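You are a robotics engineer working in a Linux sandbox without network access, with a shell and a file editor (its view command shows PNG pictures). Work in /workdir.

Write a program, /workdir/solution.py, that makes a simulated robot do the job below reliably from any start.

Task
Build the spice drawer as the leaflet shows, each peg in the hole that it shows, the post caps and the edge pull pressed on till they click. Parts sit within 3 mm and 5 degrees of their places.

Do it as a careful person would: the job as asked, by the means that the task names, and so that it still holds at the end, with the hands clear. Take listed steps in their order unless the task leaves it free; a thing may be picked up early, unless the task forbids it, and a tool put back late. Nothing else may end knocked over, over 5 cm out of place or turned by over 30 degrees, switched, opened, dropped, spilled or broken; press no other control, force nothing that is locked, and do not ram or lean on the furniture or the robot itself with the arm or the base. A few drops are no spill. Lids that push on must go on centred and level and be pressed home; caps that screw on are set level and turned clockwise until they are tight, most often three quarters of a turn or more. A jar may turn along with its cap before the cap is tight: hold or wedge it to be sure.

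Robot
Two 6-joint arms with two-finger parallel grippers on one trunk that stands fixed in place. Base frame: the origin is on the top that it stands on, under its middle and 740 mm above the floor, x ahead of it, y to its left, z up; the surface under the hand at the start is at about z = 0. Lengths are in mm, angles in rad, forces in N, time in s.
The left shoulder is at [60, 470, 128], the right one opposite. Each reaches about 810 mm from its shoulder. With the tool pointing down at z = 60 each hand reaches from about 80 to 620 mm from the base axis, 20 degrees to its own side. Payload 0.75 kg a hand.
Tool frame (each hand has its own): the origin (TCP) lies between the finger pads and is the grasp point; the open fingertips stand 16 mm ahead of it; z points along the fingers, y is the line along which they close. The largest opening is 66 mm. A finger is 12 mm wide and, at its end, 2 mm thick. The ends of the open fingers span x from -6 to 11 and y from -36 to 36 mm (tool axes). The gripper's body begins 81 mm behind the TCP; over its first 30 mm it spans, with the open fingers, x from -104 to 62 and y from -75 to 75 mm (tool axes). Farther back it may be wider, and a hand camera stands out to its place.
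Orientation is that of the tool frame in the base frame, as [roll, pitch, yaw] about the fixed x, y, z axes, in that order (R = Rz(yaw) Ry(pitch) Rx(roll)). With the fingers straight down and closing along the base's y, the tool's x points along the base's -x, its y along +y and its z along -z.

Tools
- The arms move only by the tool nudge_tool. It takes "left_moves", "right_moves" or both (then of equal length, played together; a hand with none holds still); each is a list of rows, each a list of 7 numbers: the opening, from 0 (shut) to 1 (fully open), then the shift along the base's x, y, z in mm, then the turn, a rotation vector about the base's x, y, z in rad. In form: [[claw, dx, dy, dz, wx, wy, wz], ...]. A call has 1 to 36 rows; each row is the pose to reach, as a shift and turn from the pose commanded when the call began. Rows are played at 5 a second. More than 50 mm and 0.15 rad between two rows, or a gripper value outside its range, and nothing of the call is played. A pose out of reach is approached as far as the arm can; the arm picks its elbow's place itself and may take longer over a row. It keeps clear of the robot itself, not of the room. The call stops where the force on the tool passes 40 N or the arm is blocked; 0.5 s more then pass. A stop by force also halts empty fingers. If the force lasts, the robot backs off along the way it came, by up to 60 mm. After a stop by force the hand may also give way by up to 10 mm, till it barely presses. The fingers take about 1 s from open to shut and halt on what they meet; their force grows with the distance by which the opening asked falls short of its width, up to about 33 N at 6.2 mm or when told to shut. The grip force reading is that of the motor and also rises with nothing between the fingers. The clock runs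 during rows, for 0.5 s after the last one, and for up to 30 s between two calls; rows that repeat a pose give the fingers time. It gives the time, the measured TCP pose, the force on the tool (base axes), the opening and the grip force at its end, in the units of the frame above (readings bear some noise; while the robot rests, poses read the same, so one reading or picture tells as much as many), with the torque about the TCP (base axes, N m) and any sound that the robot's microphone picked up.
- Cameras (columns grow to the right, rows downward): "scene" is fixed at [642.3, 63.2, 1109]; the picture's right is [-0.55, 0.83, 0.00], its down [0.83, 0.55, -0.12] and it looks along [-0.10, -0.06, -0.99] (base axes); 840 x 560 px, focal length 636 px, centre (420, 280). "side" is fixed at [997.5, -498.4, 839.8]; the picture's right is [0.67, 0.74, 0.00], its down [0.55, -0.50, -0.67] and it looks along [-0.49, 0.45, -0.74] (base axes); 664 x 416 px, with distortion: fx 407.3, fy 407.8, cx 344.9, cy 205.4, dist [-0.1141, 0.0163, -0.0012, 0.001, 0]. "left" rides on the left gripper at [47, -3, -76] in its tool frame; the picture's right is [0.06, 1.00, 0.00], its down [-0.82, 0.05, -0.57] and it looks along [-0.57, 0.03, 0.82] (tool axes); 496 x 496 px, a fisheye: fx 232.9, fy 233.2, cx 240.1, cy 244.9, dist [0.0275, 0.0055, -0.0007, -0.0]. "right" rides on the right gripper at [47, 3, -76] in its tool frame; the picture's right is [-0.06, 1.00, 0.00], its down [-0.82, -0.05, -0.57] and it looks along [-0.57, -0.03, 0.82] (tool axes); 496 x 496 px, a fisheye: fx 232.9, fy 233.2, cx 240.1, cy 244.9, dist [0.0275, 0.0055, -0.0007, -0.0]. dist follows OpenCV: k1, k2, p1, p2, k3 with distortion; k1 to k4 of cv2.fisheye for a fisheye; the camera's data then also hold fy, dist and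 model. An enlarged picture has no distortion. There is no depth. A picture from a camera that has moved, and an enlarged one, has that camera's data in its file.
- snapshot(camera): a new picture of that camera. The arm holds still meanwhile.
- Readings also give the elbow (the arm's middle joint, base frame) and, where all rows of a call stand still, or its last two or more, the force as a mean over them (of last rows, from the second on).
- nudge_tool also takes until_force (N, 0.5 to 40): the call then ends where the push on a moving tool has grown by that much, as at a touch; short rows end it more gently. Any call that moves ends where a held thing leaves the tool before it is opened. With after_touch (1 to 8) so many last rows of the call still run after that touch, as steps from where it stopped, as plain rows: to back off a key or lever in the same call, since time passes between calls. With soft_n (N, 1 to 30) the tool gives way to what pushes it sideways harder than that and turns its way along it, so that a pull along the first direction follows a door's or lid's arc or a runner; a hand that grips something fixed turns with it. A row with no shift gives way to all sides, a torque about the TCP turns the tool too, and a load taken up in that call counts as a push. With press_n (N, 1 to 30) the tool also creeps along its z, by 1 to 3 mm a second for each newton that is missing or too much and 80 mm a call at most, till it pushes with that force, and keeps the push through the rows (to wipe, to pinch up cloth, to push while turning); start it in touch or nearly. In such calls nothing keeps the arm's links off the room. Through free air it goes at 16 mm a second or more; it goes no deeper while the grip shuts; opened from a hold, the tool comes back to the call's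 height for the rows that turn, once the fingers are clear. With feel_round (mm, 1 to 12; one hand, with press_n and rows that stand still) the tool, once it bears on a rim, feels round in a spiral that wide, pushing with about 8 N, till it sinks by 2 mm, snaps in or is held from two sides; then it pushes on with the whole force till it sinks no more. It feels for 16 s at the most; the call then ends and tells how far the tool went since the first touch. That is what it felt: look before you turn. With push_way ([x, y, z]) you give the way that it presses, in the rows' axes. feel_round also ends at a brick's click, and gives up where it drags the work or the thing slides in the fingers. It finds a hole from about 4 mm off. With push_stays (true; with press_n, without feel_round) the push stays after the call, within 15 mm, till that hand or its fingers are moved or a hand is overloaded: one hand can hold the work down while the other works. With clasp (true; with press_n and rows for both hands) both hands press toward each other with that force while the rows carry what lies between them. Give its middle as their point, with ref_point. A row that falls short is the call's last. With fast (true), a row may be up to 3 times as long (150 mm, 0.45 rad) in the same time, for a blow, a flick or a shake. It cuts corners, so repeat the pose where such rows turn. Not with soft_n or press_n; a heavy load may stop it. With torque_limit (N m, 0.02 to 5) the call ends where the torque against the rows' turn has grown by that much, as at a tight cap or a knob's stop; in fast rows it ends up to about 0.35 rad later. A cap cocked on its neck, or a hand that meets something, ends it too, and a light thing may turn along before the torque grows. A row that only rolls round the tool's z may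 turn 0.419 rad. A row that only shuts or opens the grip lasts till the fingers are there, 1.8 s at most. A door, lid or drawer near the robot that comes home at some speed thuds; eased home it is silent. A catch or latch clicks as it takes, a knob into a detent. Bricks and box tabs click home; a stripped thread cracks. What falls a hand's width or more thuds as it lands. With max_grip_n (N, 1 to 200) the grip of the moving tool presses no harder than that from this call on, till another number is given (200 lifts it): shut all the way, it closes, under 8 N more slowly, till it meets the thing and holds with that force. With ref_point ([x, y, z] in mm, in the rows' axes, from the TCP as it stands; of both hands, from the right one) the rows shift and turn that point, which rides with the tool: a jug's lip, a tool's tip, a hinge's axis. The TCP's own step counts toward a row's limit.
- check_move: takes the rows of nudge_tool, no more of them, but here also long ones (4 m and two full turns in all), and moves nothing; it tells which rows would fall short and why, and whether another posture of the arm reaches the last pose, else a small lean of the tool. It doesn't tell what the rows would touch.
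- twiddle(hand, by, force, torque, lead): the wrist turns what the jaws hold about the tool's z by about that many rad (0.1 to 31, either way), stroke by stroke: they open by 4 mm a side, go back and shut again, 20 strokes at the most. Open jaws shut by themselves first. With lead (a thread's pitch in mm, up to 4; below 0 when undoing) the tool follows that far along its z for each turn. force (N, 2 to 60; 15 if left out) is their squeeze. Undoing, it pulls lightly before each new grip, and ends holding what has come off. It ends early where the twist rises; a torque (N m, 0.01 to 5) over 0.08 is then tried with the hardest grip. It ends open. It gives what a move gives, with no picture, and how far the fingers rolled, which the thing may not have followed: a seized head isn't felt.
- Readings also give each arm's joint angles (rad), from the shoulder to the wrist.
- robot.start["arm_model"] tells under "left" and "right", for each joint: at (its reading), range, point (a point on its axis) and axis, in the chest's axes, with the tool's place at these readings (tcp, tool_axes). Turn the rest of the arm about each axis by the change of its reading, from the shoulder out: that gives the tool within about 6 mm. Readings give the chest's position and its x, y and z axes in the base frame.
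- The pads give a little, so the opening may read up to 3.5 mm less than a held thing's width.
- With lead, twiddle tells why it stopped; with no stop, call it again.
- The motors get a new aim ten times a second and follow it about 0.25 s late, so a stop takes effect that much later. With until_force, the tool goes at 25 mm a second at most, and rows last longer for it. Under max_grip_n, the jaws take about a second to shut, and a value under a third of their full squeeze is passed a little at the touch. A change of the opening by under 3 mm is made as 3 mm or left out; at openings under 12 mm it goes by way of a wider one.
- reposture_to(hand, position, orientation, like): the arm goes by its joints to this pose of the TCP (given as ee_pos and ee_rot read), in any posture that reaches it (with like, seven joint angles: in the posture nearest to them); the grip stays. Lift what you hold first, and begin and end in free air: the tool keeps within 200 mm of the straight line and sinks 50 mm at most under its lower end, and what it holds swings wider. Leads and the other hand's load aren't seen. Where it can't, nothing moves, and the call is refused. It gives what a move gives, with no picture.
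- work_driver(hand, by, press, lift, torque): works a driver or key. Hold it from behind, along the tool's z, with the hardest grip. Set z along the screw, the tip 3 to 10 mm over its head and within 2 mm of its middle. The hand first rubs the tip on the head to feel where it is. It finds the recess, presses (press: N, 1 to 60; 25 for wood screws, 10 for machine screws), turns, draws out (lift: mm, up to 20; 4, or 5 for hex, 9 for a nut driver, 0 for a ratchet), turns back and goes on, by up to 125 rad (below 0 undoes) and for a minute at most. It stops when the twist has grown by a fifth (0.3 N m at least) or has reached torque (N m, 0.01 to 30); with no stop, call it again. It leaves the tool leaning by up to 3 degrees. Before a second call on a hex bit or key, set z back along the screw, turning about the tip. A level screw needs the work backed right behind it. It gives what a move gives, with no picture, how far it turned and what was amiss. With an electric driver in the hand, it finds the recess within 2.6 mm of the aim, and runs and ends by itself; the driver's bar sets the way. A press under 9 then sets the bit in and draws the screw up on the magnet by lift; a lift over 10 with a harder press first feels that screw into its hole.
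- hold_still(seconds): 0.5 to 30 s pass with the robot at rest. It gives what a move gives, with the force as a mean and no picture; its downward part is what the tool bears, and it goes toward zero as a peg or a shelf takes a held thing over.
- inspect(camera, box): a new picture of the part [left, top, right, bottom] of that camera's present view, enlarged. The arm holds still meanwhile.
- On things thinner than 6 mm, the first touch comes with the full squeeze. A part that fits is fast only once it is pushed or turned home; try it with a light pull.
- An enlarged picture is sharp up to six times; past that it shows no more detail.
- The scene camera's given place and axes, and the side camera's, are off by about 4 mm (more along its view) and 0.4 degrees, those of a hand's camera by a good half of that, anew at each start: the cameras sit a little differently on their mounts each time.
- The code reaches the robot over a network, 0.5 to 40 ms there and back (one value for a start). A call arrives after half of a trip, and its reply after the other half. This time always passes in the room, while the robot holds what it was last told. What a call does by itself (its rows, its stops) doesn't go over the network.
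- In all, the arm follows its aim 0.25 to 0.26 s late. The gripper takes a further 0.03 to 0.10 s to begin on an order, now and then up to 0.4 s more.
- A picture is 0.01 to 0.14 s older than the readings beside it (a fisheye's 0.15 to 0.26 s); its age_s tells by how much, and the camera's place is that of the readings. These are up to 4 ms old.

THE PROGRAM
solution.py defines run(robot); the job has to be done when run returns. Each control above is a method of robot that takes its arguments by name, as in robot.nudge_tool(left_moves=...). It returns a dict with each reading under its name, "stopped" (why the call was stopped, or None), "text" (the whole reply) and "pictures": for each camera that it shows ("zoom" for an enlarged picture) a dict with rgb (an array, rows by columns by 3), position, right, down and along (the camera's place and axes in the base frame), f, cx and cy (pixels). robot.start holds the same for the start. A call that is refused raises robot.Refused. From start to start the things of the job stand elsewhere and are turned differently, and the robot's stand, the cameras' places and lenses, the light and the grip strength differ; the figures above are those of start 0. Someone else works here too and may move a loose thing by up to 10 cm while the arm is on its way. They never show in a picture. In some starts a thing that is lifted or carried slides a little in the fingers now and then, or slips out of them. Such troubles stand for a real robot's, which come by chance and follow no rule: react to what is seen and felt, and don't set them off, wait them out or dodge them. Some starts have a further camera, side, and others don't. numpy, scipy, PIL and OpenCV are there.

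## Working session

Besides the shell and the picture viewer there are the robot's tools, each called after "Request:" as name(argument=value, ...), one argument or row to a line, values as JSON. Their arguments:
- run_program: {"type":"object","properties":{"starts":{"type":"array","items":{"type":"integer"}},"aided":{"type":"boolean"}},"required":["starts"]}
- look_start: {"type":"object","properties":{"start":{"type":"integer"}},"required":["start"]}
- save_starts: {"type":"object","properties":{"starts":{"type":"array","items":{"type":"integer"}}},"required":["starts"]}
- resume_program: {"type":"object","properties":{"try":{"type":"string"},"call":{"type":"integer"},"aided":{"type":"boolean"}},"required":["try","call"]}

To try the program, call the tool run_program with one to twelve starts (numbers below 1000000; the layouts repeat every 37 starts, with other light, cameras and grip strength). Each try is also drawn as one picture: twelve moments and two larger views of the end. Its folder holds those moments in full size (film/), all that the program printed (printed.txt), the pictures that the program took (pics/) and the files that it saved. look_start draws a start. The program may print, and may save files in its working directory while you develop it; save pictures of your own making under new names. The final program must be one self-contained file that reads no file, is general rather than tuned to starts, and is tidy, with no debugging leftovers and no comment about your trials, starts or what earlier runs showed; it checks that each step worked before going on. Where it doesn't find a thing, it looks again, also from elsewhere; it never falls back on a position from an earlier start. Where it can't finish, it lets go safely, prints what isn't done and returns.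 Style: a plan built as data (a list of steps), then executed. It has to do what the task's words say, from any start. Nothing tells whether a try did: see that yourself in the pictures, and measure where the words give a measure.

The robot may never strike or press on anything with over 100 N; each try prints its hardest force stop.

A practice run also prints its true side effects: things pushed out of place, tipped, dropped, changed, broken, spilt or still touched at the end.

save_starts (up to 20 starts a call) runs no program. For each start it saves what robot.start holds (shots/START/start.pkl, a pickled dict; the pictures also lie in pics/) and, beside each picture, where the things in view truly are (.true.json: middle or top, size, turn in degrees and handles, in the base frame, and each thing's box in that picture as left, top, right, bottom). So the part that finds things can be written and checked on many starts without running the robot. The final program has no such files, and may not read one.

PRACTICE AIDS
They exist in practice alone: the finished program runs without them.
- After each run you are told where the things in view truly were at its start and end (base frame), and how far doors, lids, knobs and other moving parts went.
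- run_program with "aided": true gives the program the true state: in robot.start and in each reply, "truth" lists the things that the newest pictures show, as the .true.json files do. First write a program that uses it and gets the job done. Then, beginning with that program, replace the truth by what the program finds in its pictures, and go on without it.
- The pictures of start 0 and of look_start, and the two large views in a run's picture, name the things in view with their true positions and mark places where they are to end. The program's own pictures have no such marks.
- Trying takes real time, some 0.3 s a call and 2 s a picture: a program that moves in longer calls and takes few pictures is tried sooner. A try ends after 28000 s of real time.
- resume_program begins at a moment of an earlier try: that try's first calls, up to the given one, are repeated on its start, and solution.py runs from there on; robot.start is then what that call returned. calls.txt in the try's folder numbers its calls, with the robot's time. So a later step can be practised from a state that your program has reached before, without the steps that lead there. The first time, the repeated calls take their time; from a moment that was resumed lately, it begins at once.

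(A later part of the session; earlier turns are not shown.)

```bash
cd /workdir && ls && wc -l src/*.py && ls runs | tail -30 && df -h . | tail -1
```

```text
__pycache__
b.sh
bd.sh
be.sh
big.py
caps.py
caps2.py
crop.py
dev.py
dims.py
e1.py
ed.py
endm.py
exp
f.sh
final.py
hk.py
last
lean.py
lf.py
lg.sh
m1.py
m2.py
mont.py
pg.py
pics
pk.py
pk2.py
py
row.py
rp.py
runs
sc.py
sc2.py
see.py
shots
sl.py
solution.py
src
src_027
src_033
src_035
src_036
src_037
src_040
src_041b
src_051
src_057
src_060
start0
sub.py
t.sh
t1.py
t2.py
t3.py
t4.py
tr.py
v
vv.py
why.py
   262 src/arm.py
    98 src/cam.py
   240 src/carry.py
   277 src/cell.py
    81 src/devhooks.py
   125 src/find.py
   222 src/fit.py
   171 src/geo.py
   136 src/kinds.py
   128 src/main.py
   151 src/plan.py
   213 src/shapes.py
   288 src/survey.py
   518 src/work.py
  2910 total
056_start96
056_start97
056_start98
056_start99
057_start126
057_start127
057_start128
057_start129
057_start130
057_start131
057_start132
057_start133
057_start134
057_start135
057_start136
057_start137
058_start129
059_start129
060_start138
060_start139
060_start140
060_start141
060_start142
060_start143
060_start144
060_start145
060_start146
060_start147
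060_start148
060_start149
/dev/vda        252G   21G   61G  26% /
```

```bash
cd /workdir && cat src/work.py
```

```text
# ---------------------------------------------------------------- fitting the parts

SEATED, POST_LEAN = (1.5, 1, 4, 2, 2, 2), 0.7


@dataclass
class Step:
    """One part to fit: its place on the drawer bottom, how it goes in, and the heights over its place at which it may catch.
    It is let go drop mm over its place; one that clicks on is brought in with its outer side lowered by the angle dip."""
    kind: Kind
    place: np.ndarray
    how: object
    ledges: tuple
    drop: float = 0.0
    dip: float = 0.0
    part: Thing = None

    def __str__(self):
        return f"the {self.kind.name} at ({self.place[0, 3]:.0f}, {self.place[1, 3]:.0f}) on the drawer bottom"

    @property
    def release(self):
        return shifted(self.place, UP * self.drop)

    @property
    def rise(self):
        return self.ledges[0] + 14 - self.drop

    @property
    def outward(self):
        return unit(np.sign(self.place[:3, 3]) * (1, 1, 0))

    def strain(self, arm, board, G):
        """What it costs an arm with these grips to dip the part."""
        dipped = turned_about(self.place, self.place[:3, 3], np.cross(UP, self.outward) * self.dip)
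        return awkwardness(arm.posture(board @ dipped @ G)) / 2 if self.dip else 0.0

    @property
    def done(self):
        return self.part is not None and self.part.fitted

    def do(self, cell):
        for fixture in cell.fixtures:
            if fixture is cell.board or any(part.holder is fixture for part in cell.loose(self.kind)):
                follow(cell, fixture)
        for part in [part for part in cell.things if part.glimpse and (part.kind is self.kind or cell.in_the_way(part))]:
            size_up(cell, part)
        if not cell.loose(self.kind):
            seek(cell, self.kind, retrieve)
        parts = cell.loose(self.kind)
        fit_part(cell, fetch(cell, self, [part for part in parts if part.holder is cell.board] or parts), self)

    def costs(self, cell, arm, leeway=0.0):
        """What it costs an arm to fit its load as it holds it, for each turn that leaves the part the same."""
        G = self.kind.turns @ inv(arm.load.local)
        cost = access_cost(arm, cell.board.T @ self.release @ G, arm.load_width, self.rise, RELEASE_SPREAD, cell.obstacles().at(SAME, -leeway))
        return cost + self.strain(arm, cell.board.T, G)


class Fitting:
    """An arm with a part over the place where the part belongs, and the other hand looking on.
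    Offsets are poses of the part in the frame of that place; lag is how far the arm trails them on its way down."""

    def __init__(self, cell, arm, step):
        self.cell, self.arm, self.step, self.part, self.lag = cell, arm, step, arm.load, SAME
        self.snags, self.clicks, self.engaged = 0, cell.link.clicks, False
        self.turn = np.argmin(np.minimum(step.costs(cell, arm), 50 + step.costs(cell, arm, LEEWAY)))
        self.place = step.place @ step.kind.turns[self.turn]
        self.outward = step.outward @ self.place[:3, :3]
        self.check_room()
        cell.travel_near(arm, [self.tool(at(0, 0, step.ledges[0] + extra)) for extra in (40, 30, 20, 14)])
        cell.watch(arm, self.goal @ np.array([at(0, 0, step.ledges[0] + 3), at(0, 0, step.drop)]))
        self.look(np.zeros(3))
        self.check_room()

    def check_room(self):
        if np.isinf(self.step.costs(self.cell, self.arm, LEEWAY)[self.turn]):
            raise Trouble(f"the {self.part.kind.name} can't be fitted as it lies in the fingers")

    def lowest(self, top):
        """How far down from a height the hand has room to take the part."""
        heights = np.linspace(top, self.step.drop, 30)
        tools = shifted(self.goal @ inv(self.part.local), heights[:, None] * UP)
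        costs = access_cost(self.arm, tools, self.arm.load_width, 0, RELEASE_SPREAD, self.cell.obstacles())
        return heights[np.logical_and.accumulate(np.isfinite(costs))].min(initial=top)

    @property
    def goal(self):
        return self.cell.board.T @ self.place

    @property
    def offset(self):
        return inv(self.goal) @ self.part.T

    @property
    def held(self):
        """The point of the part that lies between the pads."""
        return apply(inv(self.part.local), PAD_MIDDLE[:3, 3])

    def tool(self, offset):
        return self.goal @ inv(self.lag) @ offset @ inv(self.part.local)

    def where(self, point):
        """How far a point of the part is from where it belongs."""
        return apply(self.offset, point) - point

    def look(self, nose):
        """Measures the offset anew; but not along a panel that is engaged, as what it touches then leans with it."""
        points = np.vstack([around(apply(T, nose), 22) for T in (self.part.T, self.goal @ at(0, 0, self.step.ledges[0]))])
        held = self.held
        before = self.where(held)
        look_at_load(self.cell, self.arm, self.cell.drawer, points)
        if self.engaged:
            log('   held back %.1f' % (before - self.where(held))[0])  #dev
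            self.arm.bias = shifted(self.arm.bias, self.goal[:3, 0] * (before - self.where(held))[0])
        state(self, 'look', nose)  #dev

    @property
    def clicked(self):
        return self.cell.link.clicks > self.clicks

    def try_bearing(self, offsets, point, force=0.0, aside=(0, 0, 0), speed=2.0):
        """Goes through the offsets with a point of the part pressing down by a force, and aside; says whether it came through."""
        point = apply(self.part.local, point)
        return self.arm.bear([self.tool(o) for o in offsets], self.goal[:3, :3] @ aside - UP * force, point, speed) and self.arm.holds

    def bear(self, *how, **more):
        if not self.try_bearing(*how, **more):
            check_hold(self.arm)
            raise Snag(f"the {self.part.kind.name} met with too much force")

    def line_up(self, nose, start, offset, tolerance):
        """Comes from start to an offset, each time by the same way so that the joints' friction acts alike,
        till the nose is over its spot within the tolerance."""
        for attempt in range(4):
            self.bear([start], nose, speed=5)
            self.bear([offset], nose, speed=3)
            self.lag = self.offset @ inv(offset) @ self.lag
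            state(self, 'lined', nose)  #dev
            if attempt == 0:
                self.look(nose)
            miss = apply(self.offset, nose) - apply(offset, nose)
            if norm(miss * (1, 1, 0.3)) < tolerance * (1 + attempt / 4):
                return

    def peck(self, nose, ledge, offset, spots, aside, tolerance):
        """Lines the nose up over one spot after another and sets it down, till it is felt and then seen to sink past the ledge.
        offset gives the part's offset for a spot and a height of the nose."""
        for spot in spots:
            self.line_up(nose, offset(spot + aside, ledge + 10), offset(spot, ledge + 3), tolerance)
            self.bear([offset(spot, ledge - 6)], nose)
            state(self, 'felt', nose)  #dev
            if self.where(nose)[2] < ledge - 2.5:
                self.look(nose)
                if self.where(nose)[2] < ledge - 2.5:
                    return
        raise Snag(f"the {self.part.kind.name} didn't find its way in")

    def check_seat(self, height, *points):
        for point in points:
            miss = self.where(point)
            if miss[2] > height or norm(miss[:2]) > 8 or self.offset[2, 2] < np.cos(10 * DEG):
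                raise Snag(f"the {self.part.kind.name} didn't go home")

    def draw_out(self):
        """Sets the part straight where it is, so that it doesn't take its neighbours along, and lifts it clear."""
        self.arm.relax()
        self.look(np.zeros(3))
        self.lag, self.engaged = SAME, False
        heights = [max(self.where(nose)[2] for nose in self.part.kind.noses), self.step.ledges[0] + 14]
        self.bear([at(0, 0, height) for height in (heights[0], max(heights))], np.zeros(3), speed=3)


def state(job, tag, nose=(0, 0, 0)):  #dev
    log('  ', tag, job.where(nose), 'tilt', vec(job.offset)[3:], 'F', np.array(job.arm.reading('wrist_force')), 'call', CALLS[0])  #dev


def push_in(job):
    """Pegs and posts: pecks at the hole till the part goes in, presses it home, and sets it upright so that it can't spring when let go."""
    ledge = job.step.ledges[0]
    nose = np.array([0, 0, -ledge])
    sideways = unit(np.cross(UP, job.arm.T[:3, 3] - job.arm.shoulder)) @ job.goal[:3, :3]
    spots = [rot_z(2.4 * k + job.snags)[:2, 0] * max(0, (0.3 + 0.15 * job.snags) * (k - 1)) for k in range(7)]
    job.peck(nose, ledge, lambda spot, height: at(*spot, height), spots, 4 * sideways[:2], 0.45)
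    for force in (6.0, 9.0, 6.0, 6.0):
        job.bear([at(0, 0, 2)], nose, force)
        state(job, 'home', nose)  #dev
        job.look(nose)
        if job.where(nose)[2] < 1.2 and norm(job.offset[:2, 2]) < DEG:
            break
        job.lag = shifted(job.lag, 0.6 * job.where(job.held) * (1, 1, 0))
    job.check_seat(5, nose)


def slide_in(job):
    """Panels: at each ledge, pecks in first the end that is nearer the fingers and then the other;
    then lowers the part as far as it goes and the hand has room. From there it slides home by its weight."""
    ledges, middle = job.step.ledges, apply(inv(job.part.local), (0, 0, 0))
    first, second = sorted(job.part.kind.noses, key=lambda nose: norm(nose - middle))
    along, length = unit(first - second), norm(first - second)
    across = np.cross(UP, along)
    spots = np.array([0, 0, 1, -1, 2, -2, 3, -3]) * (0.7 + 0.2 * job.snags)
    if not job.step.drop:
        spots = (spots + POST_LEAN) * (job.outward @ across)

    def ends(aside, height, other_aside, other_height, shift):
        turning = (across * (other_height - height) - UP * (other_aside - aside)) / length
        return shifted(turned_about(SAME, first, turning), across * aside + UP * height + along * shift)

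    for ledge, shift in zip(ledges, (2.2, 1.0)):
        job.peck(first, ledge, lambda spot, height: ends(spot, height, spot, ledge + 7, -shift), spots, 4, 0.6)
        job.engaged = True
        job.bear([ends(0, ledge - 6, 0, ledge + 9, shift)], first)
        job.peck(second, ledge, lambda spot, height: ends(0, ledge - 7, spot, height, shift), spots, 4, 0.6)
        job.bear([at(0, 0, ledge - 11)], middle)
        job.look(first)
        job.check_seat(ledge - 5, first, second)
    height = ledges[-1] - 11
    lowest = job.lowest(height)
    log('   lowest %.0f' % lowest, vec(job.part.local @ job.arm.grasp))  #dev
    while height > lowest and job.where(middle)[2] < height + 6:
        height = max(height - 15, lowest)
        job.bear([at(0, 0, height)], middle, speed=4)
        state(job, 'lower', first)  #dev
    if not height:
        job.bear([SAME], middle, 2.0)
    job.look(first)
    job.check_seat(ledges[-1] - 5, first, second)


def hook_over(job, nose, slant=SAME):
    """Dips a rim over the outer side of its seat, draws it in against that side, and levels it till the inner rim drops too."""
    ledge, out = job.step.ledges[0], job.outward

    def dipped(aside, height, share=1.0):
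        return shifted(turned_about(SAME, nose, np.cross(UP, out) * job.step.dip * share) @ slant, out * aside + UP * height)

    job.arm.go(job.tool(dipped(0, ledge + 14, 0.5)), speed=8)
    job.look(nose)
    job.arm.go(job.tool(dipped(5, ledge + 6)), speed=3)
    state(job, 'near', nose)  #dev
    for weight in 1.2 + job.snags + 0.8 * np.arange(3):
        job.bear([dipped(5, ledge)], nose, weight)
        state(job, 'down', nose)  #dev
        if job.where(nose)[2] < ledge + 1.2:
            break
    for pull in (2.0, 3.0):
        for share, more in ((1, 0), (-0.2, 0.3)):
            job.bear([dipped(-3, ledge, share)], nose, weight + more, -pull * out)
            state(job, 'drawn' if share == 1 else 'level', nose)  #dev
            if job.where(nose) @ out < -10:
                raise Snag(f"the {job.part.kind.name} slipped off its seat")
        job.bear([dipped(0, ledge - 4, 0)], nose, weight + 0.8)
        state(job, 'back', nose)  #dev
        if job.where(nose)[2] > ledge - 3:
            job.look(nose)
        if job.where(nose)[2] < ledge - 3 or job.clicked:
            return
        weight += 0.8
    raise Snag(f"the {job.part.kind.name} didn't slip over its seat")


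def press_home(job):
    """Presses harder and harder, keeping the part centred, till it clicks or the fingers can do no more."""
    aside, middle = np.zeros(2), np.zeros(3)
    for force in range(4, 37, 4):
        if job.clicked or job.arm.reading("wrist_force")[2] > 28 or not job.try_bearing([at(*aside, 1)], middle, force):
            break
        aside -= 0.7 * job.where(middle)[:2]
        state(job, 'force %d' % force)  #dev
    job.arm.relax()
    if job.arm.holds and not job.clicked:
        job.look(middle)
        job.check_seat(5, middle)


def cap_on(job):
    hook_over(job, np.array([0, 0, -job.step.ledges[0]]))
    press_home(job)


def pull_on(job):
    """Sets the pull astride the front with one end low, slides that end against the end of the notch, and lowers the other."""
    along = np.array([0, 1, 0]) * np.sign((inv(job.goal) @ job.arm.T)[1, 2] + 1e-9) * -1
    end = 40 * along
    slant = shifted(turned_about(SAME, end, np.cross(UP, along) * 4 * DEG), -4 * along)
    hook_over(job, end - UP * job.step.ledges[0], slant)
    job.bear([slant], end, 2.0)
    state(job, 'sunk', end)  #dev
    job.look(end)
    job.bear([shifted(slant, 6 * along)], end, 1.5, 1.5 * along)
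    state(job, 'slid', end)  #dev
    job.bear([pose(2 * along)], np.zeros(3), 2.0, 1.0 * along)
    state(job, 'flat', end)  #dev
    job.look(end)
    job.check_seat(job.step.ledges[0] - 2, end, -end)
    press_home(job)


def press_down(cell, point, proud, most):
    """Presses a point of the drawer that stands proud with shut fingertips, harder and harder up to a force, or till something clicks."""
    cell.park()
    heading, pitch, roll = (a.ravel() for a in np.meshgrid(np.arange(-180, 180, 10) * DEG, np.arange(0.2, 1.05, 0.1), (0, np.pi)))
    tips = np.c_[np.where(roll, -3.5, 7), 0 * roll, 16 + 0 * roll]
    tools = tool_pose(point, heading, pitch) @ rot_z(roll) @ pose(-tips)
    costs = {arm: access_cost(arm, shifted(tools, UP * (8 - proud)), 0, 30 + proud, 0, cell.obstacles()) + 2 * pitch for arm in cell.arms}
    arm = min(costs, key=lambda arm: costs[arm].min())
    if np.isinf(costs[arm].min()):
        return
    tool, tip, clicks = tools[costs[arm].argmin()], tips[costs[arm].argmin()], cell.link.clicks
    arm.grip(0)
    cell.travel_near(arm, [shifted(tool, UP * height) for height in (60, 35)])
    cell.believe(cell.from_hands({arm: around(point, 60)}, {}, cell.drawer))
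    arrive(arm, shifted(tool, UP * 6), shifted(tool, UP * 20), 1.5)
    for force in np.arange(3, most + 1, 5):
        if cell.link.clicks > clicks or not arm.bear([shifted(tool, -UP * proud)], -UP * force, tip, speed=2):
            break
        log('   press', force, apply(arm.T, tip) - point, np.array(arm.reading('wrist_force')))  #dev
        tool = shifted(tool, -0.7 * (apply(arm.T, tip) - point) * (1, 1, 0))
    arm.relax()
    arm.go(shifted(tool, UP * 30), speed=6)
    arm.grip(66)


def top_of(part, T):
    """Where to press on a part at T: the middle of its top, or for a panel a point towards its higher end."""
    high = part.kind.shape.bounds[1]
    reach = 0.6 * high[0] * np.sign(T[2, 0]) if part.kind.long else 0
    return apply(T, (reach, 0, high[2]))


def check_fit(cell, arm, part, height):
    """Looks how a part that has been let go at a height sits, and presses it down if it stands proud;
    if it isn't in its place even then, it counts as loose again."""
    place = part.T
    points = np.vstack([part.corners, around(shifted(place, UP * height)[:3, 3], 35)])
    offsets = offset_grid((6, 2), (6, 2), (8 + height / 2, 2), (6, 3), (6, 2), 0) + (0, 0, 4 + height / 2, 0, 0, 0)
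    for presses in range(3):
        body = cell.from_hands({arm: points, arm.other: points}, {part: SEATED}, cell.drawer, offsets)[part]
        miss = as_vector(inv(place) @ body.T)
        log('  seat', part.kind.name, '%.2f/%d' % (body.score, body.count), vec(inv(place) @ body.T))  #dev
        if body.score < SEEN:
            cell.forget(part)
            break
        centred = norm(miss[:2]) < 4.5 and norm(miss[3:]) < 8 * DEG
        if centred and miss[2] < 2.8:
            return
        if presses == 2 or not centred:
            part.put(body.T, cell.board)
            part.fitted = False
            break
        posts = {arm: arm.read_joints() for arm in cell.arms}
        press_down(cell, top_of(part, body.T), miss[2], 13)
        cell.park()
        for watcher, post in posts.items():
            cell.travel(watcher, post)
    raise Trouble(f"the {part.kind.name} didn't stay in its place")


def fit_part(cell, arm, step):
    """Fits the part that a hand holds, starting afresh where it snags; lets go and checks how it sits."""
    job = Fitting(cell, arm, step)
    while True:
        try:
            step.how(job)
            break
        except Snag as snag:
            log('SNAG', snag, 'call', CALLS[0])  #dev
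            job.snags += 1
            job.draw_out()
            if job.snags == 3:
                raise snag
            job.check_room()
    step.part, job.part.fitted, height = job.part, True, max(0, job.where(step.kind.shape.middle)[2])
    release(cell, arm, job.goal, cell.board, 3.0 if step.how is push_in else 0.0)
    check_fit(cell, arm, job.part, height)
    if step.dip and not job.clicked:
        press_down(cell, top_of(job.part, job.goal), 0, 43)
    cell.park(arm.other, arm)


def share_caps(cell):
    """Passes caps across the bare drawer bottom till each hand has two on its own side of the table."""
    for _ in range(8):
        follow(cell, cell.board)
        caps = cell.loose(CAP_KIND)
        passing = [cap for cap in caps if cap.holder is cell.board]
        own = {arm: [cap for cap in caps if cap not in passing and cap.T[1, 3] * arm.side > 0] for arm in cell.arms}
        taker = min(own, key=lambda arm: len(own[arm]))
        if passing:
            poses, room = table_spots(cell, passing[0], taker, CAP_KIND.rests[:1])
            costs = [access_cost(taker, poses @ tool_pose((0, 0, 20), 0, pitch), 66, LIFT, 0, cell.obstacles()) for pitch in (0, 0.9)]
            parts, T = passing, poses[np.argmin(np.minimum(costs, 20).sum(0) - room / 10 + 100 * (room < 15))]
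        elif len(own[taker.other]) > 2:
            parts, T = own[taker.other], cell.board.T @ at(-30, np.clip(apply(inv(cell.board.T), cell.board.T[:3, 3] * (1, 0, 1))[1], -90, 90), 8.1)
        else:
            return
        step = Step(CAP_KIND, inv(cell.board.T) @ T, None, (18,))
        arm = fetch(cell, step, parts)
        put_down(cell, arm, T @ CAP_KIND.turns[step.costs(cell, arm).argmin()])
        cell.park()


# ---------------------------------------------------------------- sliding the drawer within reach

FINGERTIP, SQUEEZE = np.array([0.0, 0.0, 14.0]), 10.0


def stances(cell, steps):
    """Poses for the drawer near the one it first had, with a cost for how hard the steps that are left would be there; the best first."""
    start = cell.board.T
    poses = np.array([start] + [pose((x, y, 0)) @ cell.home @ rot_z(degrees * DEG)
                                for x in (0, -10, -20, -30) for y in range(-24, 25, 12) for degrees in range(-24, 25, 3)])
    others = Blocks.joined([t.kind.shape.blocks.at(t.T, t.kind.margin) for t in cell.things if cell.board not in (t, t.holder)])
    room = np.min([BOTTOM.blocks.at(np.array([blend(start, T, s) for T in poses])).clearance(others) for s in (0.5, 1)], 0)
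    distance, angle = np.array([gap(start, T) for T in poses]).T
    cost = np.where(distance + angle > 1e-3, 2 + 2 * ramp(room, 10, 4) + 100 * (room < 3) + distance / 40 + 4 * angle, 0)
    built = [BOTTOM.blocks]
    for step in steps:
        if not step.done:
            G, width, weakness = step.kind.grips
            G = (step.kind.turns[:, None] @ G).reshape(-1, 4, 4)
            width, weakness = np.tile(width, len(step.kind.turns)), np.tile(weakness + step.kind.blindness(), len(step.kind.turns))
            some = cell.random.permutation(np.flatnonzero((G[:, 2, 2] < 0) & (weakness < 4)))[:500]
            weakness = weakness[some] + tightness(step.release @ G[some], width[some], RELEASE_SPREAD, Blocks.joined(built))
            grips = Grips(None, G[some], width[some], weakness).sample(120)
            least = np.min([(reach_cost(arm, poses[:, None] @ step.release @ grips.G, step.rise) + step.strain(arm, poses[:, None], grips.G)
                             + grips.cost).min(1) for arm in cell.arms], 0)
            cost += np.minimum(least, 10) ** 2 / 4
        built.append(step.kind.shape.blocks.at(step.place))
    log('  stance', vec(inv(start) @ poses[cost.argmin()]), '%.1f' % cost.min(), 'room %.1f' % room[cost.argmin()], 'as is %.1f' % cost[(distance + angle).argmin()])  #dev
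    return poses[np.argsort(cost)]


def pinch_poses(cell, goal, middle):
    """For each hand, the tool's pose on the drawer bottom with its shut fingers just off the side edge, or the foot of a post there,
    about so far in front of the middle; None if there is no room."""
    board, holds = cell.board, {}
    heading, pitch, roll = (a.ravel() for a in np.meshgrid(np.arange(-180, 180, 10) * DEG, np.arange(0.1, 1.05, 0.1), (0, np.pi)))
    skew = 40 * np.clip(yaw_of(inv(board.T) @ goal) / (10 * DEG), -1, 1)
    for arm, side in zip(cell.arms, SIDE.values()):
        xs = np.clip(middle - side * skew + np.array([-25, 0, 25]), -110, 110)
        feet = [t.local[0, 3] for t in cell.drawer if t.kind is POST_KIND and norm(t.local[:2, 3] - (xs[1], 128 * side)) < 10]
        spots = [(x, 148 * side, -10) for x in xs] + [(x, 148 * side, 7) for x in feet]
        tools = np.concatenate([tool_pose(spot, heading, pitch) @ rot_z(roll) @ pose(-FINGERTIP) for spot in spots])
        own = Blocks.joined([t.kind.shape.blocks.at(t.local if t.fitted else SAME) for t in cell.drawer])
        cost = tightness(shifted(tools, (0, 4 * side, 0)), np.zeros(len(tools)), 0, own) + 6 * (tools[:, 1, 2] * side + 0.45) ** 2
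        cost += 3 * ((tools @ pose(FINGERTIP))[:, 2, 3] > 0)
        cost += np.max([access_cost(arm, blend(board.T, goal, s) @ tools, 0, 40, 0, cell.obstacles(*cell.drawer)) for s in (0, 0.5, 1)], 0)
        if np.isinf(cost.min()):
            return None
        holds[arm] = tools[cost.argmin()]
        log('  pinch', arm.hand, '%.1f' % cost.min(), apply(tools[cost.argmin()], FINGERTIP), tools[cost.argmin()][:3, 2] * 10)  #dev
    return holds


def slide_drawer(cell, goal, holds):
    """Pinches the drawer bottom by its side edges between both hands' fingertips and slides it to a new pose."""
    board, start = cell.board, cell.board.T
    for arm, hold in holds.items():
        beside = start @ shifted(hold, (0, 4 * arm.side, 0))
        arm.grip(0)
        cell.travel_near(arm, [beside @ at(0, 0, -back) for back in (70, STAND_OFF)])
        cell.believe(cell.from_hands({arm: around(apply(beside, FINGERTIP), 60)}, {}, cell.drawer + cell.fixtures))
        arm.go(beside @ at(0, 0, -STAND_OFF), beside, speed=6)
    drag = {arm: np.zeros(3) for arm in holds}

    def push(way, squeeze):
        aims = {arm: arm.aims_along(arm.joints_for(way @ hold), drag[arm] - way[:, :3, 1] * arm.side * squeeze, FINGERTIP) for arm, hold in holds.items()}
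        ran = play(cell.link, aims)
        log('  tips', [apply(inv(way[-1]) @ arm.T, FINGERTIP) for arm in holds], [np.array(arm.reading('wrist_force')) for arm in holds], [d.copy() for d in drag.values()])  #dev
        return ran

    holds = {arm: shifted(hold, (0, -6 * arm.side, 0)) for arm, hold in holds.items()}
    for squeeze in (1.0, SQUEEZE / 2, SQUEEZE):
        if not push(np.array([start] * 6), squeeze):
            raise Trouble("the arms met something as they took hold of the drawer bottom")
        if squeeze == SQUEEZE / 2:
            holds = {arm: inv(start) @ arm.T for arm in holds}
    tips, done = np.array([apply(hold, FINGERTIP) for hold in holds.values()]), 0.0
    for share in (0.2, 0.5, 0.8, 1, 1, 1):
        meant = blend(start, goal, share)
        ran = push(np.array([blend(start, goal, s) for s in np.linspace(done, share, 9)[1:]] + [meant]), SQUEEZE)
        now = np.array([apply(inv(meant) @ arm.T, FINGERTIP) for arm in holds])
        if abs(norm(now[0] - now[1]) - norm(tips[0] - tips[1])) > 14 or np.abs(now[:, 2] - tips[:, 2]).max() > 10:
            raise Trouble("the drawer bottom slipped from between the fingertips")
        swing = rot_z(np.cross(unit(tips[0] - tips[1]), unit(now[0] - now[1]))[2])
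        board.put(meant @ shifted(swing, (now - apply(swing, tips)).mean(0) * (1, 1, 0)))
        distance, angle = gap(board.T, goal)
        log('  slid', share, vec(inv(meant) @ board.T))  #dev
        if not ran or distance < 3 and angle < DEG:
            break
        for arm, tip in zip(holds, tips):
            drag[arm][:2] += 0.8 * np.linalg.solve(arm.give(FINGERTIP)[:2, :2], (apply(meant, tip) - apply(board.T, tip))[:2])
            drag[arm] *= min(1, 0.6 * SQUEEZE / max(norm(drag[arm]), 1e-9))
        done = share
    play(cell.link, {arm: arm.slack_aims() for arm in holds})
    for arm in holds:
        aside = shifted(arm.T, board.T[:3, 1] * 5 * arm.side)
        arm.go(aside, aside @ at(0, 0, -STAND_OFF), speed=6)
    cell.park()
    log('  believed', vec(inv(goal) @ board.T))  #dev
    look_round(cell)
    log('  seen', vec(inv(goal) @ board.T))  #dev


def bring_within_reach(cell, steps):
    """Slides the drawer, if need be, to where the steps that are left can best be done."""
    for _ in range(3):
        for goal, middle in itertools.product(stances(cell, steps)[:12], (-15, -70, 45, -150, 150)):
            if max(gap(goal, cell.board.T)) < 1e-3:
                return
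            holds = pinch_poses(cell, goal, middle)
            if holds:
                slide_drawer(cell, goal, holds)
                break
```

```bash
cd /workdir && cat src/arm.py src/main.py
```

```text
# ---------------------------------------------------------------- the arms

class Trouble(Exception):
    """A move or a check that didn't come out as it should."""


class Snag(Trouble):
    """A part that is still in the hand hasn't gone into its place."""


class NoWay(Trouble):
    """No arm can bring a part to its place as things stand."""


class Link:
    """The robot's controls, with the latest readings."""

    def __init__(self, robot):
        self.robot, self.now, self.clicks = robot, dict(robot.start), 0
        self.lenses = {camera: View(camera, picture) for camera, picture in robot.start["pictures"].items()}

    def call(self, name, **arguments):
        try:
            reply = getattr(self.robot, name)(**arguments)
        except self.robot.Refused as refusal:
            raise Trouble(f"{name} was refused: {refusal}") from None
        self.now.update(reply)
        self.clicks += sum(line.startswith("heard") and ("snap" in line or "click" in line) for line in reply["text"].splitlines())
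        called(name, arguments, reply)  #dev
        return reply

    def picture(self, camera):
        return View(camera, self.call("snapshot", camera=camera)["pictures"][camera])

    def close_up(self, camera, T, points, most=6.0):
        """An enlarged picture of the points, from the camera at T."""
        frame = self.lenses[camera].box_round(T, points, most)
        return View(camera, self.call("inspect", camera=camera, box=[int(round(b)) for b in frame])["pictures"]["zoom"])


class Arm:
    """One arm. Poses given to it are true ones: it learns how its readings err, and allows for its joints' sag and friction."""

    ERROR_SPREAD = np.r_[np.array([1.5, 1.0, 1.0, 3, 3, 4]) * DEG, 10, 10, 3, 0.4, 0.4, 0.6, np.full(3, 0.25 * DEG)]
    # In mrad: a joint's sag and friction, as a constant and for each metre of the hand's lever about it.
    SAG = np.array([[0, -6.6, 0, 0, 0, 0], [0, 55.6, 31.1, 132, 95, 0]])
    FRICTION = np.array([[5.2, 0, 7.8, 1.5, 1.4, 4.2], [0, 26.5, 0, 0, 0, 0]])
    STIFFNESS = np.array([43.0, 265.0, 227.0, 78.0, 37.0, 10.0]) * 1e3

    def __init__(self, link, hand):
        self.link, self.hand, self.side, self.base, self.other = link, hand, SIDE[hand], SHOULDER[hand], None
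        self.mount = inv(self.read_pose()) @ link.lenses[hand].T
        self.error, self.sightings, self.bias = np.zeros(15), [], SAME
        self.aim, self.meant, self.aim_known = self.read_joints(), self.read_joints(), False
        self.trim, self.lead, self.push, self.claw = np.zeros(6), np.zeros(6), np.zeros(6), 1.0
        self.load, self.load_width, self.grasp = None, 0.0, SAME

    def reading(self, name):
        return self.link.now[f"{self.hand}_{name}"]

    def read_pose(self):
        return pose(self.reading("ee_pos"), Rotation.from_euler("xyz", self.reading("ee_rot")).as_matrix())

    def read_joints(self):
        return joints(self.base, self.read_pose())

    @property
    def width(self):
        return self.reading("width")

    @property
    def holds(self):
        return self.width > self.load_width - 4

    def modelled(self, read, error):
        return forward(self.base + error[6:9], read + error[:6])

    @property
    def shoulder(self):
        return self.base + self.error[6:9]

    def posture(self, T):
        """The true joint angles with the tool at T."""
        return joints(self.shoulder, T)

    @property
    def T(self):
        """Where the tool truly is."""
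        return self.bias @ self.modelled(self.read_joints(), self.error)

    @property
    def camera_in_tool(self):
        return self.mount @ small_pose(self.error[9:])

    @property
    def camera(self):
        return self.T @ self.camera_in_tool

    @property
    def shapes(self):
        """The hand and the links, each with its pose."""
        hand = Shape(finger_boxes(self.width + 1) + HAND_BODY, spacing=1e3)
        return [(hand, self.T), *zip(LINKS, link_poses(self.shoulder, self.read_joints() + self.error[:6]))]

    def joints_for(self, T):
        """What the joints read with the tool truly at T."""
        return self.posture(inv(self.bias) @ T) - self.error[:6]

    def learn(self, camera, spread):
        """Takes in where the camera was seen to be, and fits the errors of the readings anew."""
        floor = np.diag(np.r_[0.5, 0.5, 0.5, np.full(3, 0.12 * DEG)] ** 2)
        self.sightings.append((self.read_joints(), inv(camera), np.linalg.cholesky(np.linalg.inv(spread + floor)).T))
        read, back, weight = (np.array(column) for column in zip(*self.sightings))

        def misses(error):
            D = back @ self.modelled(read, error) @ self.mount @ small_pose(error[9:])
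            return np.einsum("nij,nj->ni", weight, np.c_[D[:, :3, 3], turn_vector(D[:, :3, :3])])

        for _ in range(2):
            r = misses(self.error)
            J = np.stack([(misses(self.error + d) - r) * 1e3 for d in np.diag(self.ERROR_SPREAD * 1e-3)], -1)
            w = 1 / (1 + (r ** 2).sum(1) / 20) if len(r) > 4 else np.ones(len(r))
            H = np.einsum("n,nij,nik->jk", w, J, J) + np.eye(15)
            g = np.einsum("n,nij,ni->j", w, J, r) + self.error / self.ERROR_SPREAD
            self.error = self.error - np.linalg.solve(H, g) * self.ERROR_SPREAD

    def correct(self, camera):
        """Makes up, for moves nearby, what is left between the model and where the camera was seen to be."""
        self.bias = squared_up(camera @ inv(self.modelled(self.read_joints(), self.error) @ self.camera_in_tool))

    def levers(self, q, force, point):
        """The torque in each joint of a force at a point of the tool."""
        return np.r_[force, np.cross(forward(self.base, q)[:3, :3] @ point, force)] @ jacobian(q)

    def slack(self, q):
        """How far weight pulls each joint past its aim, and how far friction lets it stand off from there."""
        lever = self.levers(q, -UP, (0, 0, -130)) / 1000
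        sag = (self.SAG[0] + self.SAG[1] * lever) / 1000 + self.trim
        if self.load:
            shape = self.load.kind.shape
            sag += self.levers(q, -UP * shape.weight, apply(self.load.local, shape.middle)) / self.STIFFNESS
        return sag, (self.FRICTION[0] + self.FRICTION[1] * np.abs(lever)) / 1000

    def rows(self, aims):
        start, poses = forward(self.base, self.aim), forward(self.base, np.array(aims))
        return np.c_[np.full(len(poses), self.claw), poses[:, :3, 3] - start[:3, 3], turn_vector(poses[:, :3, :3] @ start[:3, :3].T)].tolist()

    def lose_aim(self):
        """After a stop the robot takes the place where the arm stands for its aim."""
        self.aim, self.push, self.aim_known = self.read_joints(), np.zeros(6), False
        self.stand()

    def renew_aim(self):
        """In free air, gives the arm an aim that is known again."""
        if not self.aim_known:
            aim = self.read_joints() - self.slack(self.read_joints())[0]
            T = forward(self.base, aim)
            self.link.call("reposture_to", hand=self.hand, position=T[:3, 3].tolist(),
                           orientation=Rotation.from_matrix(T[:3, :3]).as_euler("xyz").tolist())
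            self.aim, self.aim_known = aim, True
            self.stand()

    def play(self, aims):
        return play(self.link, {self: aims})

    def aims_along(self, path, forces=(0, 0, 0), point=(0, 0, 0)):
        """Aims that lead each joint along the path by as much as friction holds it back, with a point of the tool pushing, eased in."""
        aims, before = [], self.push
        for i, (q, force) in enumerate(zip(path, np.broadcast_to(forces, (len(path), 3)))):
            sag, friction = self.slack(q)
            self.push = before + (self.levers(q, force, point) / self.STIFFNESS - before) * min(1, (i + 1) / min(4, len(path)))
            self.lead = np.clip(self.lead + 4 * (q - self.meant), -friction, friction)
            self.meant = q
            aims.append(np.clip(q + self.lead + self.push - sag, JOINT_LOW, JOINT_HIGH))
        return aims

    def line(self, poses, speed):
        """Joint angles, a row apart, along straight lines from where the arm is meant to be through the poses."""
        way = [self.bias @ self.modelled(self.meant, self.error)]
        for goal in poses:
            start = way[-1]
            distance, angle = gap(start, goal)
            count = int(max(1, np.ceil(distance / speed), np.ceil(angle / min(0.12, speed / 150))))
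            way += [blend(start, goal, (i + 1) / count) for i in range(count)]
        return self.joints_for(np.array(way[1:]))

    def glide(self, path):
        """Follows joint angles through free air, and trims the sag by where the arm comes to rest."""
        aims = self.aims_along(path)
        if not self.play(aims + aims[-1:]):
            raise Trouble(f"a move of the {self.hand} arm was cut short ({self.link.now['stopped']})")
        miss = self.read_joints() - self.meant
        missed(self, miss)  #dev
        shortfall = norm((jacobian(self.meant) @ miss)[:3])
        self.aim_known &= shortfall < 9
        if shortfall > 18:
            self.lose_aim()
            raise Trouble(f"the {self.hand} arm fell short")
        self.trim = 0.9 * self.trim + 0.2 * np.clip(miss, -0.01, 0.01)
        self.stand()

    def stand(self):
        """Takes the place where the arm stands for the one that is meant."""
        self.meant = self.read_joints()
        sag, friction = self.slack(self.meant)
        self.lead = np.clip(self.aim - self.push + sag - self.meant, -friction, friction)

    def go(self, *poses, speed=25.0):
        self.glide(self.line(poses, speed))

    def swing(self, *postures):
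        """Goes through the joint angles, straight in joint space and easing at each."""
        path = [self.meant]
        for q in postures:
            count = int(np.abs((q - path[-1]) * [1, 1, 0.8, 0.6, 0.6, 0.6]).max() / 0.06) + 3
            path += list(path[-1] + (q - path[-1]) * (1 - np.cos(np.linspace(0, np.pi, count + 1)[1:, None])) / 2)
        self.glide(path[1:])

    def bear(self, poses, force, point, speed=3.0):
        """Goes through poses with a point of the tool pushing by a force; says whether it ran to the end."""
        path = list(self.line(poses, speed))
        return self.play(self.aims_along(path + path[-1:] * max(1, 4 - len(path)), force, point))

    def give(self, point):
        """The matrix that tells how far a point of the tool gives to a force."""
        J = np.array([self.levers(self.meant, axis, point) for axis in np.eye(3)])
        return J / self.STIFFNESS @ J.T

    def slack_aims(self, weight=0.0):
        """Aims that take the strain off the arm where it stands, but for a weight with which it bears down."""
        self.stand()
        self.lead = np.zeros(6)
        return self.aims_along([self.meant] * 4, -UP * weight)

    def relax(self, weight=0.0):
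        self.play(self.slack_aims(weight))

    def grip(self, width, rows=1):
        self.claw = min(1.0, width / 66)
        self.play([self.aim] * rows)


def play(link, aims):
    """Sends the arms' joint aims together, a row for each and more where they lie far apart; says whether all were played."""
    arms, steps = list(aims), []
    way = np.array([[arm.aim, *aims[arm]] for arm in arms]).transpose(1, 0, 2)
    for last, aim in zip(way, way[1:]):
        distance, angle = np.max([gap(forward(arm.base, a), forward(arm.base, b)) for arm, a, b in zip(arms, last, aim)], 0)
        steps += list(np.linspace(last, aim, int(max(distance / 42, angle / 0.13)) + 2)[1:])
    for first in range(0, len(steps), 36):
        batch = dict(zip(arms, np.transpose(steps[first:first + 36], (1, 0, 2))))
        reply = link.call("nudge_tool", **{arm.hand + "_moves": arm.rows(batch[arm]) for arm in arms})
        for arm in arms:
            arm.aim = batch[arm][-1]
            arm.aim_known &= f"{arm.hand} hand out of reach" not in reply["text"]
            if reply["stopped"]:
                arm.lose_aim()
        if reply["stopped"]:
            return False
    return True


# ---------------------------------------------------------------- the job

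ATTEMPTS = 8
# A fit or a plan that has nothing to go on ends in one of the errors that follow Trouble.
FAILURES = (Trouble, ValueError, IndexError, cv2.error)


@dataclass
class Chore:
    """A step that fits no part."""
    aim: str
    action: object
    done: bool = False

    def __str__(self):
        return self.aim

    def do(self, cell):
        self.action(cell)
        self.done = True


def plan(holes):
    """The leaflet's steps; places are in the frame of the drawer bottom, with x to its front."""
    corners = [at(108, -128), at(108, 128, 0, 90), at(-108, -128, 0, -90), at(-108, 128, 0, 180)]
    uprights = [Step(PEG_KIND, at(x, y), push_in, (11.2,)) for x, y in holes] + [Step(POST_KIND, corner, push_in, (13.7,)) for corner in corners]
    rest = [Step(RIBBED_KIND, at(0, -128), slide_in, (80,)),
            Step(PLAIN_KIND, at(0, 128), slide_in, (80,)),
            Step(FRONT_KIND, at(108.4, 0, 0, 90), slide_in, (80,)),
            Step(BACK_KIND, at(-108, 0, 0, -90), slide_in, (80,)),
            Step(LONG_KIND, at(-2.5, 0, 0, 180), slide_in, (70, 52), drop=10),
            *[Step(SHORT_KIND, at(x, -64, 0, 90), slide_in, (70, 53), drop=10) for x in (-35, 35)],
            *[Step(CAP_KIND, shifted(corner, UP * POST_HEIGHT), cap_on, (8,), dip=10 * DEG) for corner in corners],
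            Step(PULL_KIND, at(108, 0, NOTCH_HEIGHT), pull_on, (10,), dip=5 * DEG)]
    return [Chore("the caps laid out", share_caps),
            Chore("the drawer bottom within reach", lambda cell: bring_within_reach(cell, uprights + rest)), *uprights,
            Chore("the drawer within reach", lambda cell: bring_within_reach(cell, rest)), *rest, Chore("a last look", look_round)]


def take_stock(cell):
    """Finds everything on the table and calibrates the arms; gives the holes for the pegs."""
    clear_the_view(cell)
    cell.board = seek(cell, BOTTOM_KIND, find_board)
    seek(cell, LEAFLET_KIND, find_leaflet)
    seek(cell, RACK_KIND, find_holder, RACK_TOP, 3)
    seek(cell, TRAY_KIND, find_holder, TRAY_TOP, 8)
    look_round(cell)
    for arm in cell.arms:
        insist(cell, calibrate, arm)
    for kind in STOCK:
        if cell.lacks(kind):
            seek(cell, kind, find_part)
    for peg in cell.loose(PEG_KIND):
        peg.glimpse = None if peg.T[2, 2] > 0.99 else peg.glimpse
    return seek(cell, LEAFLET_KIND, read_leaflet)


def withdraw(cell):
    """Takes the strain off the arms and brings them out of the way, with what they still hold."""
    for arm in cell.arms:
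        arm.relax()
        if arm.load and not arm.holds:
            cell.forget(arm.load)
            arm.load = None
        if not arm.load and arm.width > 66 * arm.claw + 2:
            arm.grip(arm.width + RELEASE_SPREAD, rows=2)
        cell.back_off(arm)
    cell.park()


def insist(cell, action, *more):
    """Tries an action till it works, taking stock anew after each trouble."""
    for attempt in range(1, ATTEMPTS + 1):
        try:
            if attempt > 1:
                withdraw(cell)
                look_round(cell)
            return action(cell, *more)
        except FAILURES as trouble:
            log('TROUBLE', trouble, 'call', CALLS[0], '' if isinstance(trouble, Trouble) else 'BUG ' + traceback.format_exc())  #dev
            tripped(cell)  #dev
            if attempt == ATTEMPTS:
                raise
            print(f"Trying again, as {trouble}.")


def advance(cell, steps):
    """Does the first step that isn't done; that may be an earlier one whose part has come loose."""
    step = next(step for step in steps if not step.done)
    if any(arm.load and arm.load.kind is not getattr(step, "kind", None) for arm in cell.arms):
        let_go(cell)
    try:
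        step.do(cell)
    except NoWay:
        if any(arm.load for arm in cell.arms):
            let_go(cell)
        else:
            for part in [part for part in cell.things if part.strayed and not part.fitted and part.kind is getattr(step, "kind", CAP_KIND)][:1]:
                lay_aside(cell, part)
            bring_within_reach(cell, [s for s in steps if isinstance(s, Step)])
        raise


def let_go(cell):
    withdraw(cell)
    for arm in cell.arms:
        if arm.load:
            set_down(cell, arm)
    cell.park()


def run(robot):
    cell, steps = Cell(robot), None
    try:
        steps = plan(take_stock(cell))
        for _ in range(len(steps) + ATTEMPTS):
            if not all(step.done for step in steps):
                insist(cell, advance, steps)
    except FAILURES as trouble:
        print(f"Stopped, as {trouble}.")
        try:
            let_go(cell)
        except FAILURES as more:
            print(f"The hands couldn't be cleared, as {more}.")
    undone = ["the whole drawer"] if steps is None else [str(step) for step in steps if not step.done]
    print("Not done: " + "; ".join(undone) if undone else "The spice drawer is built.")
```

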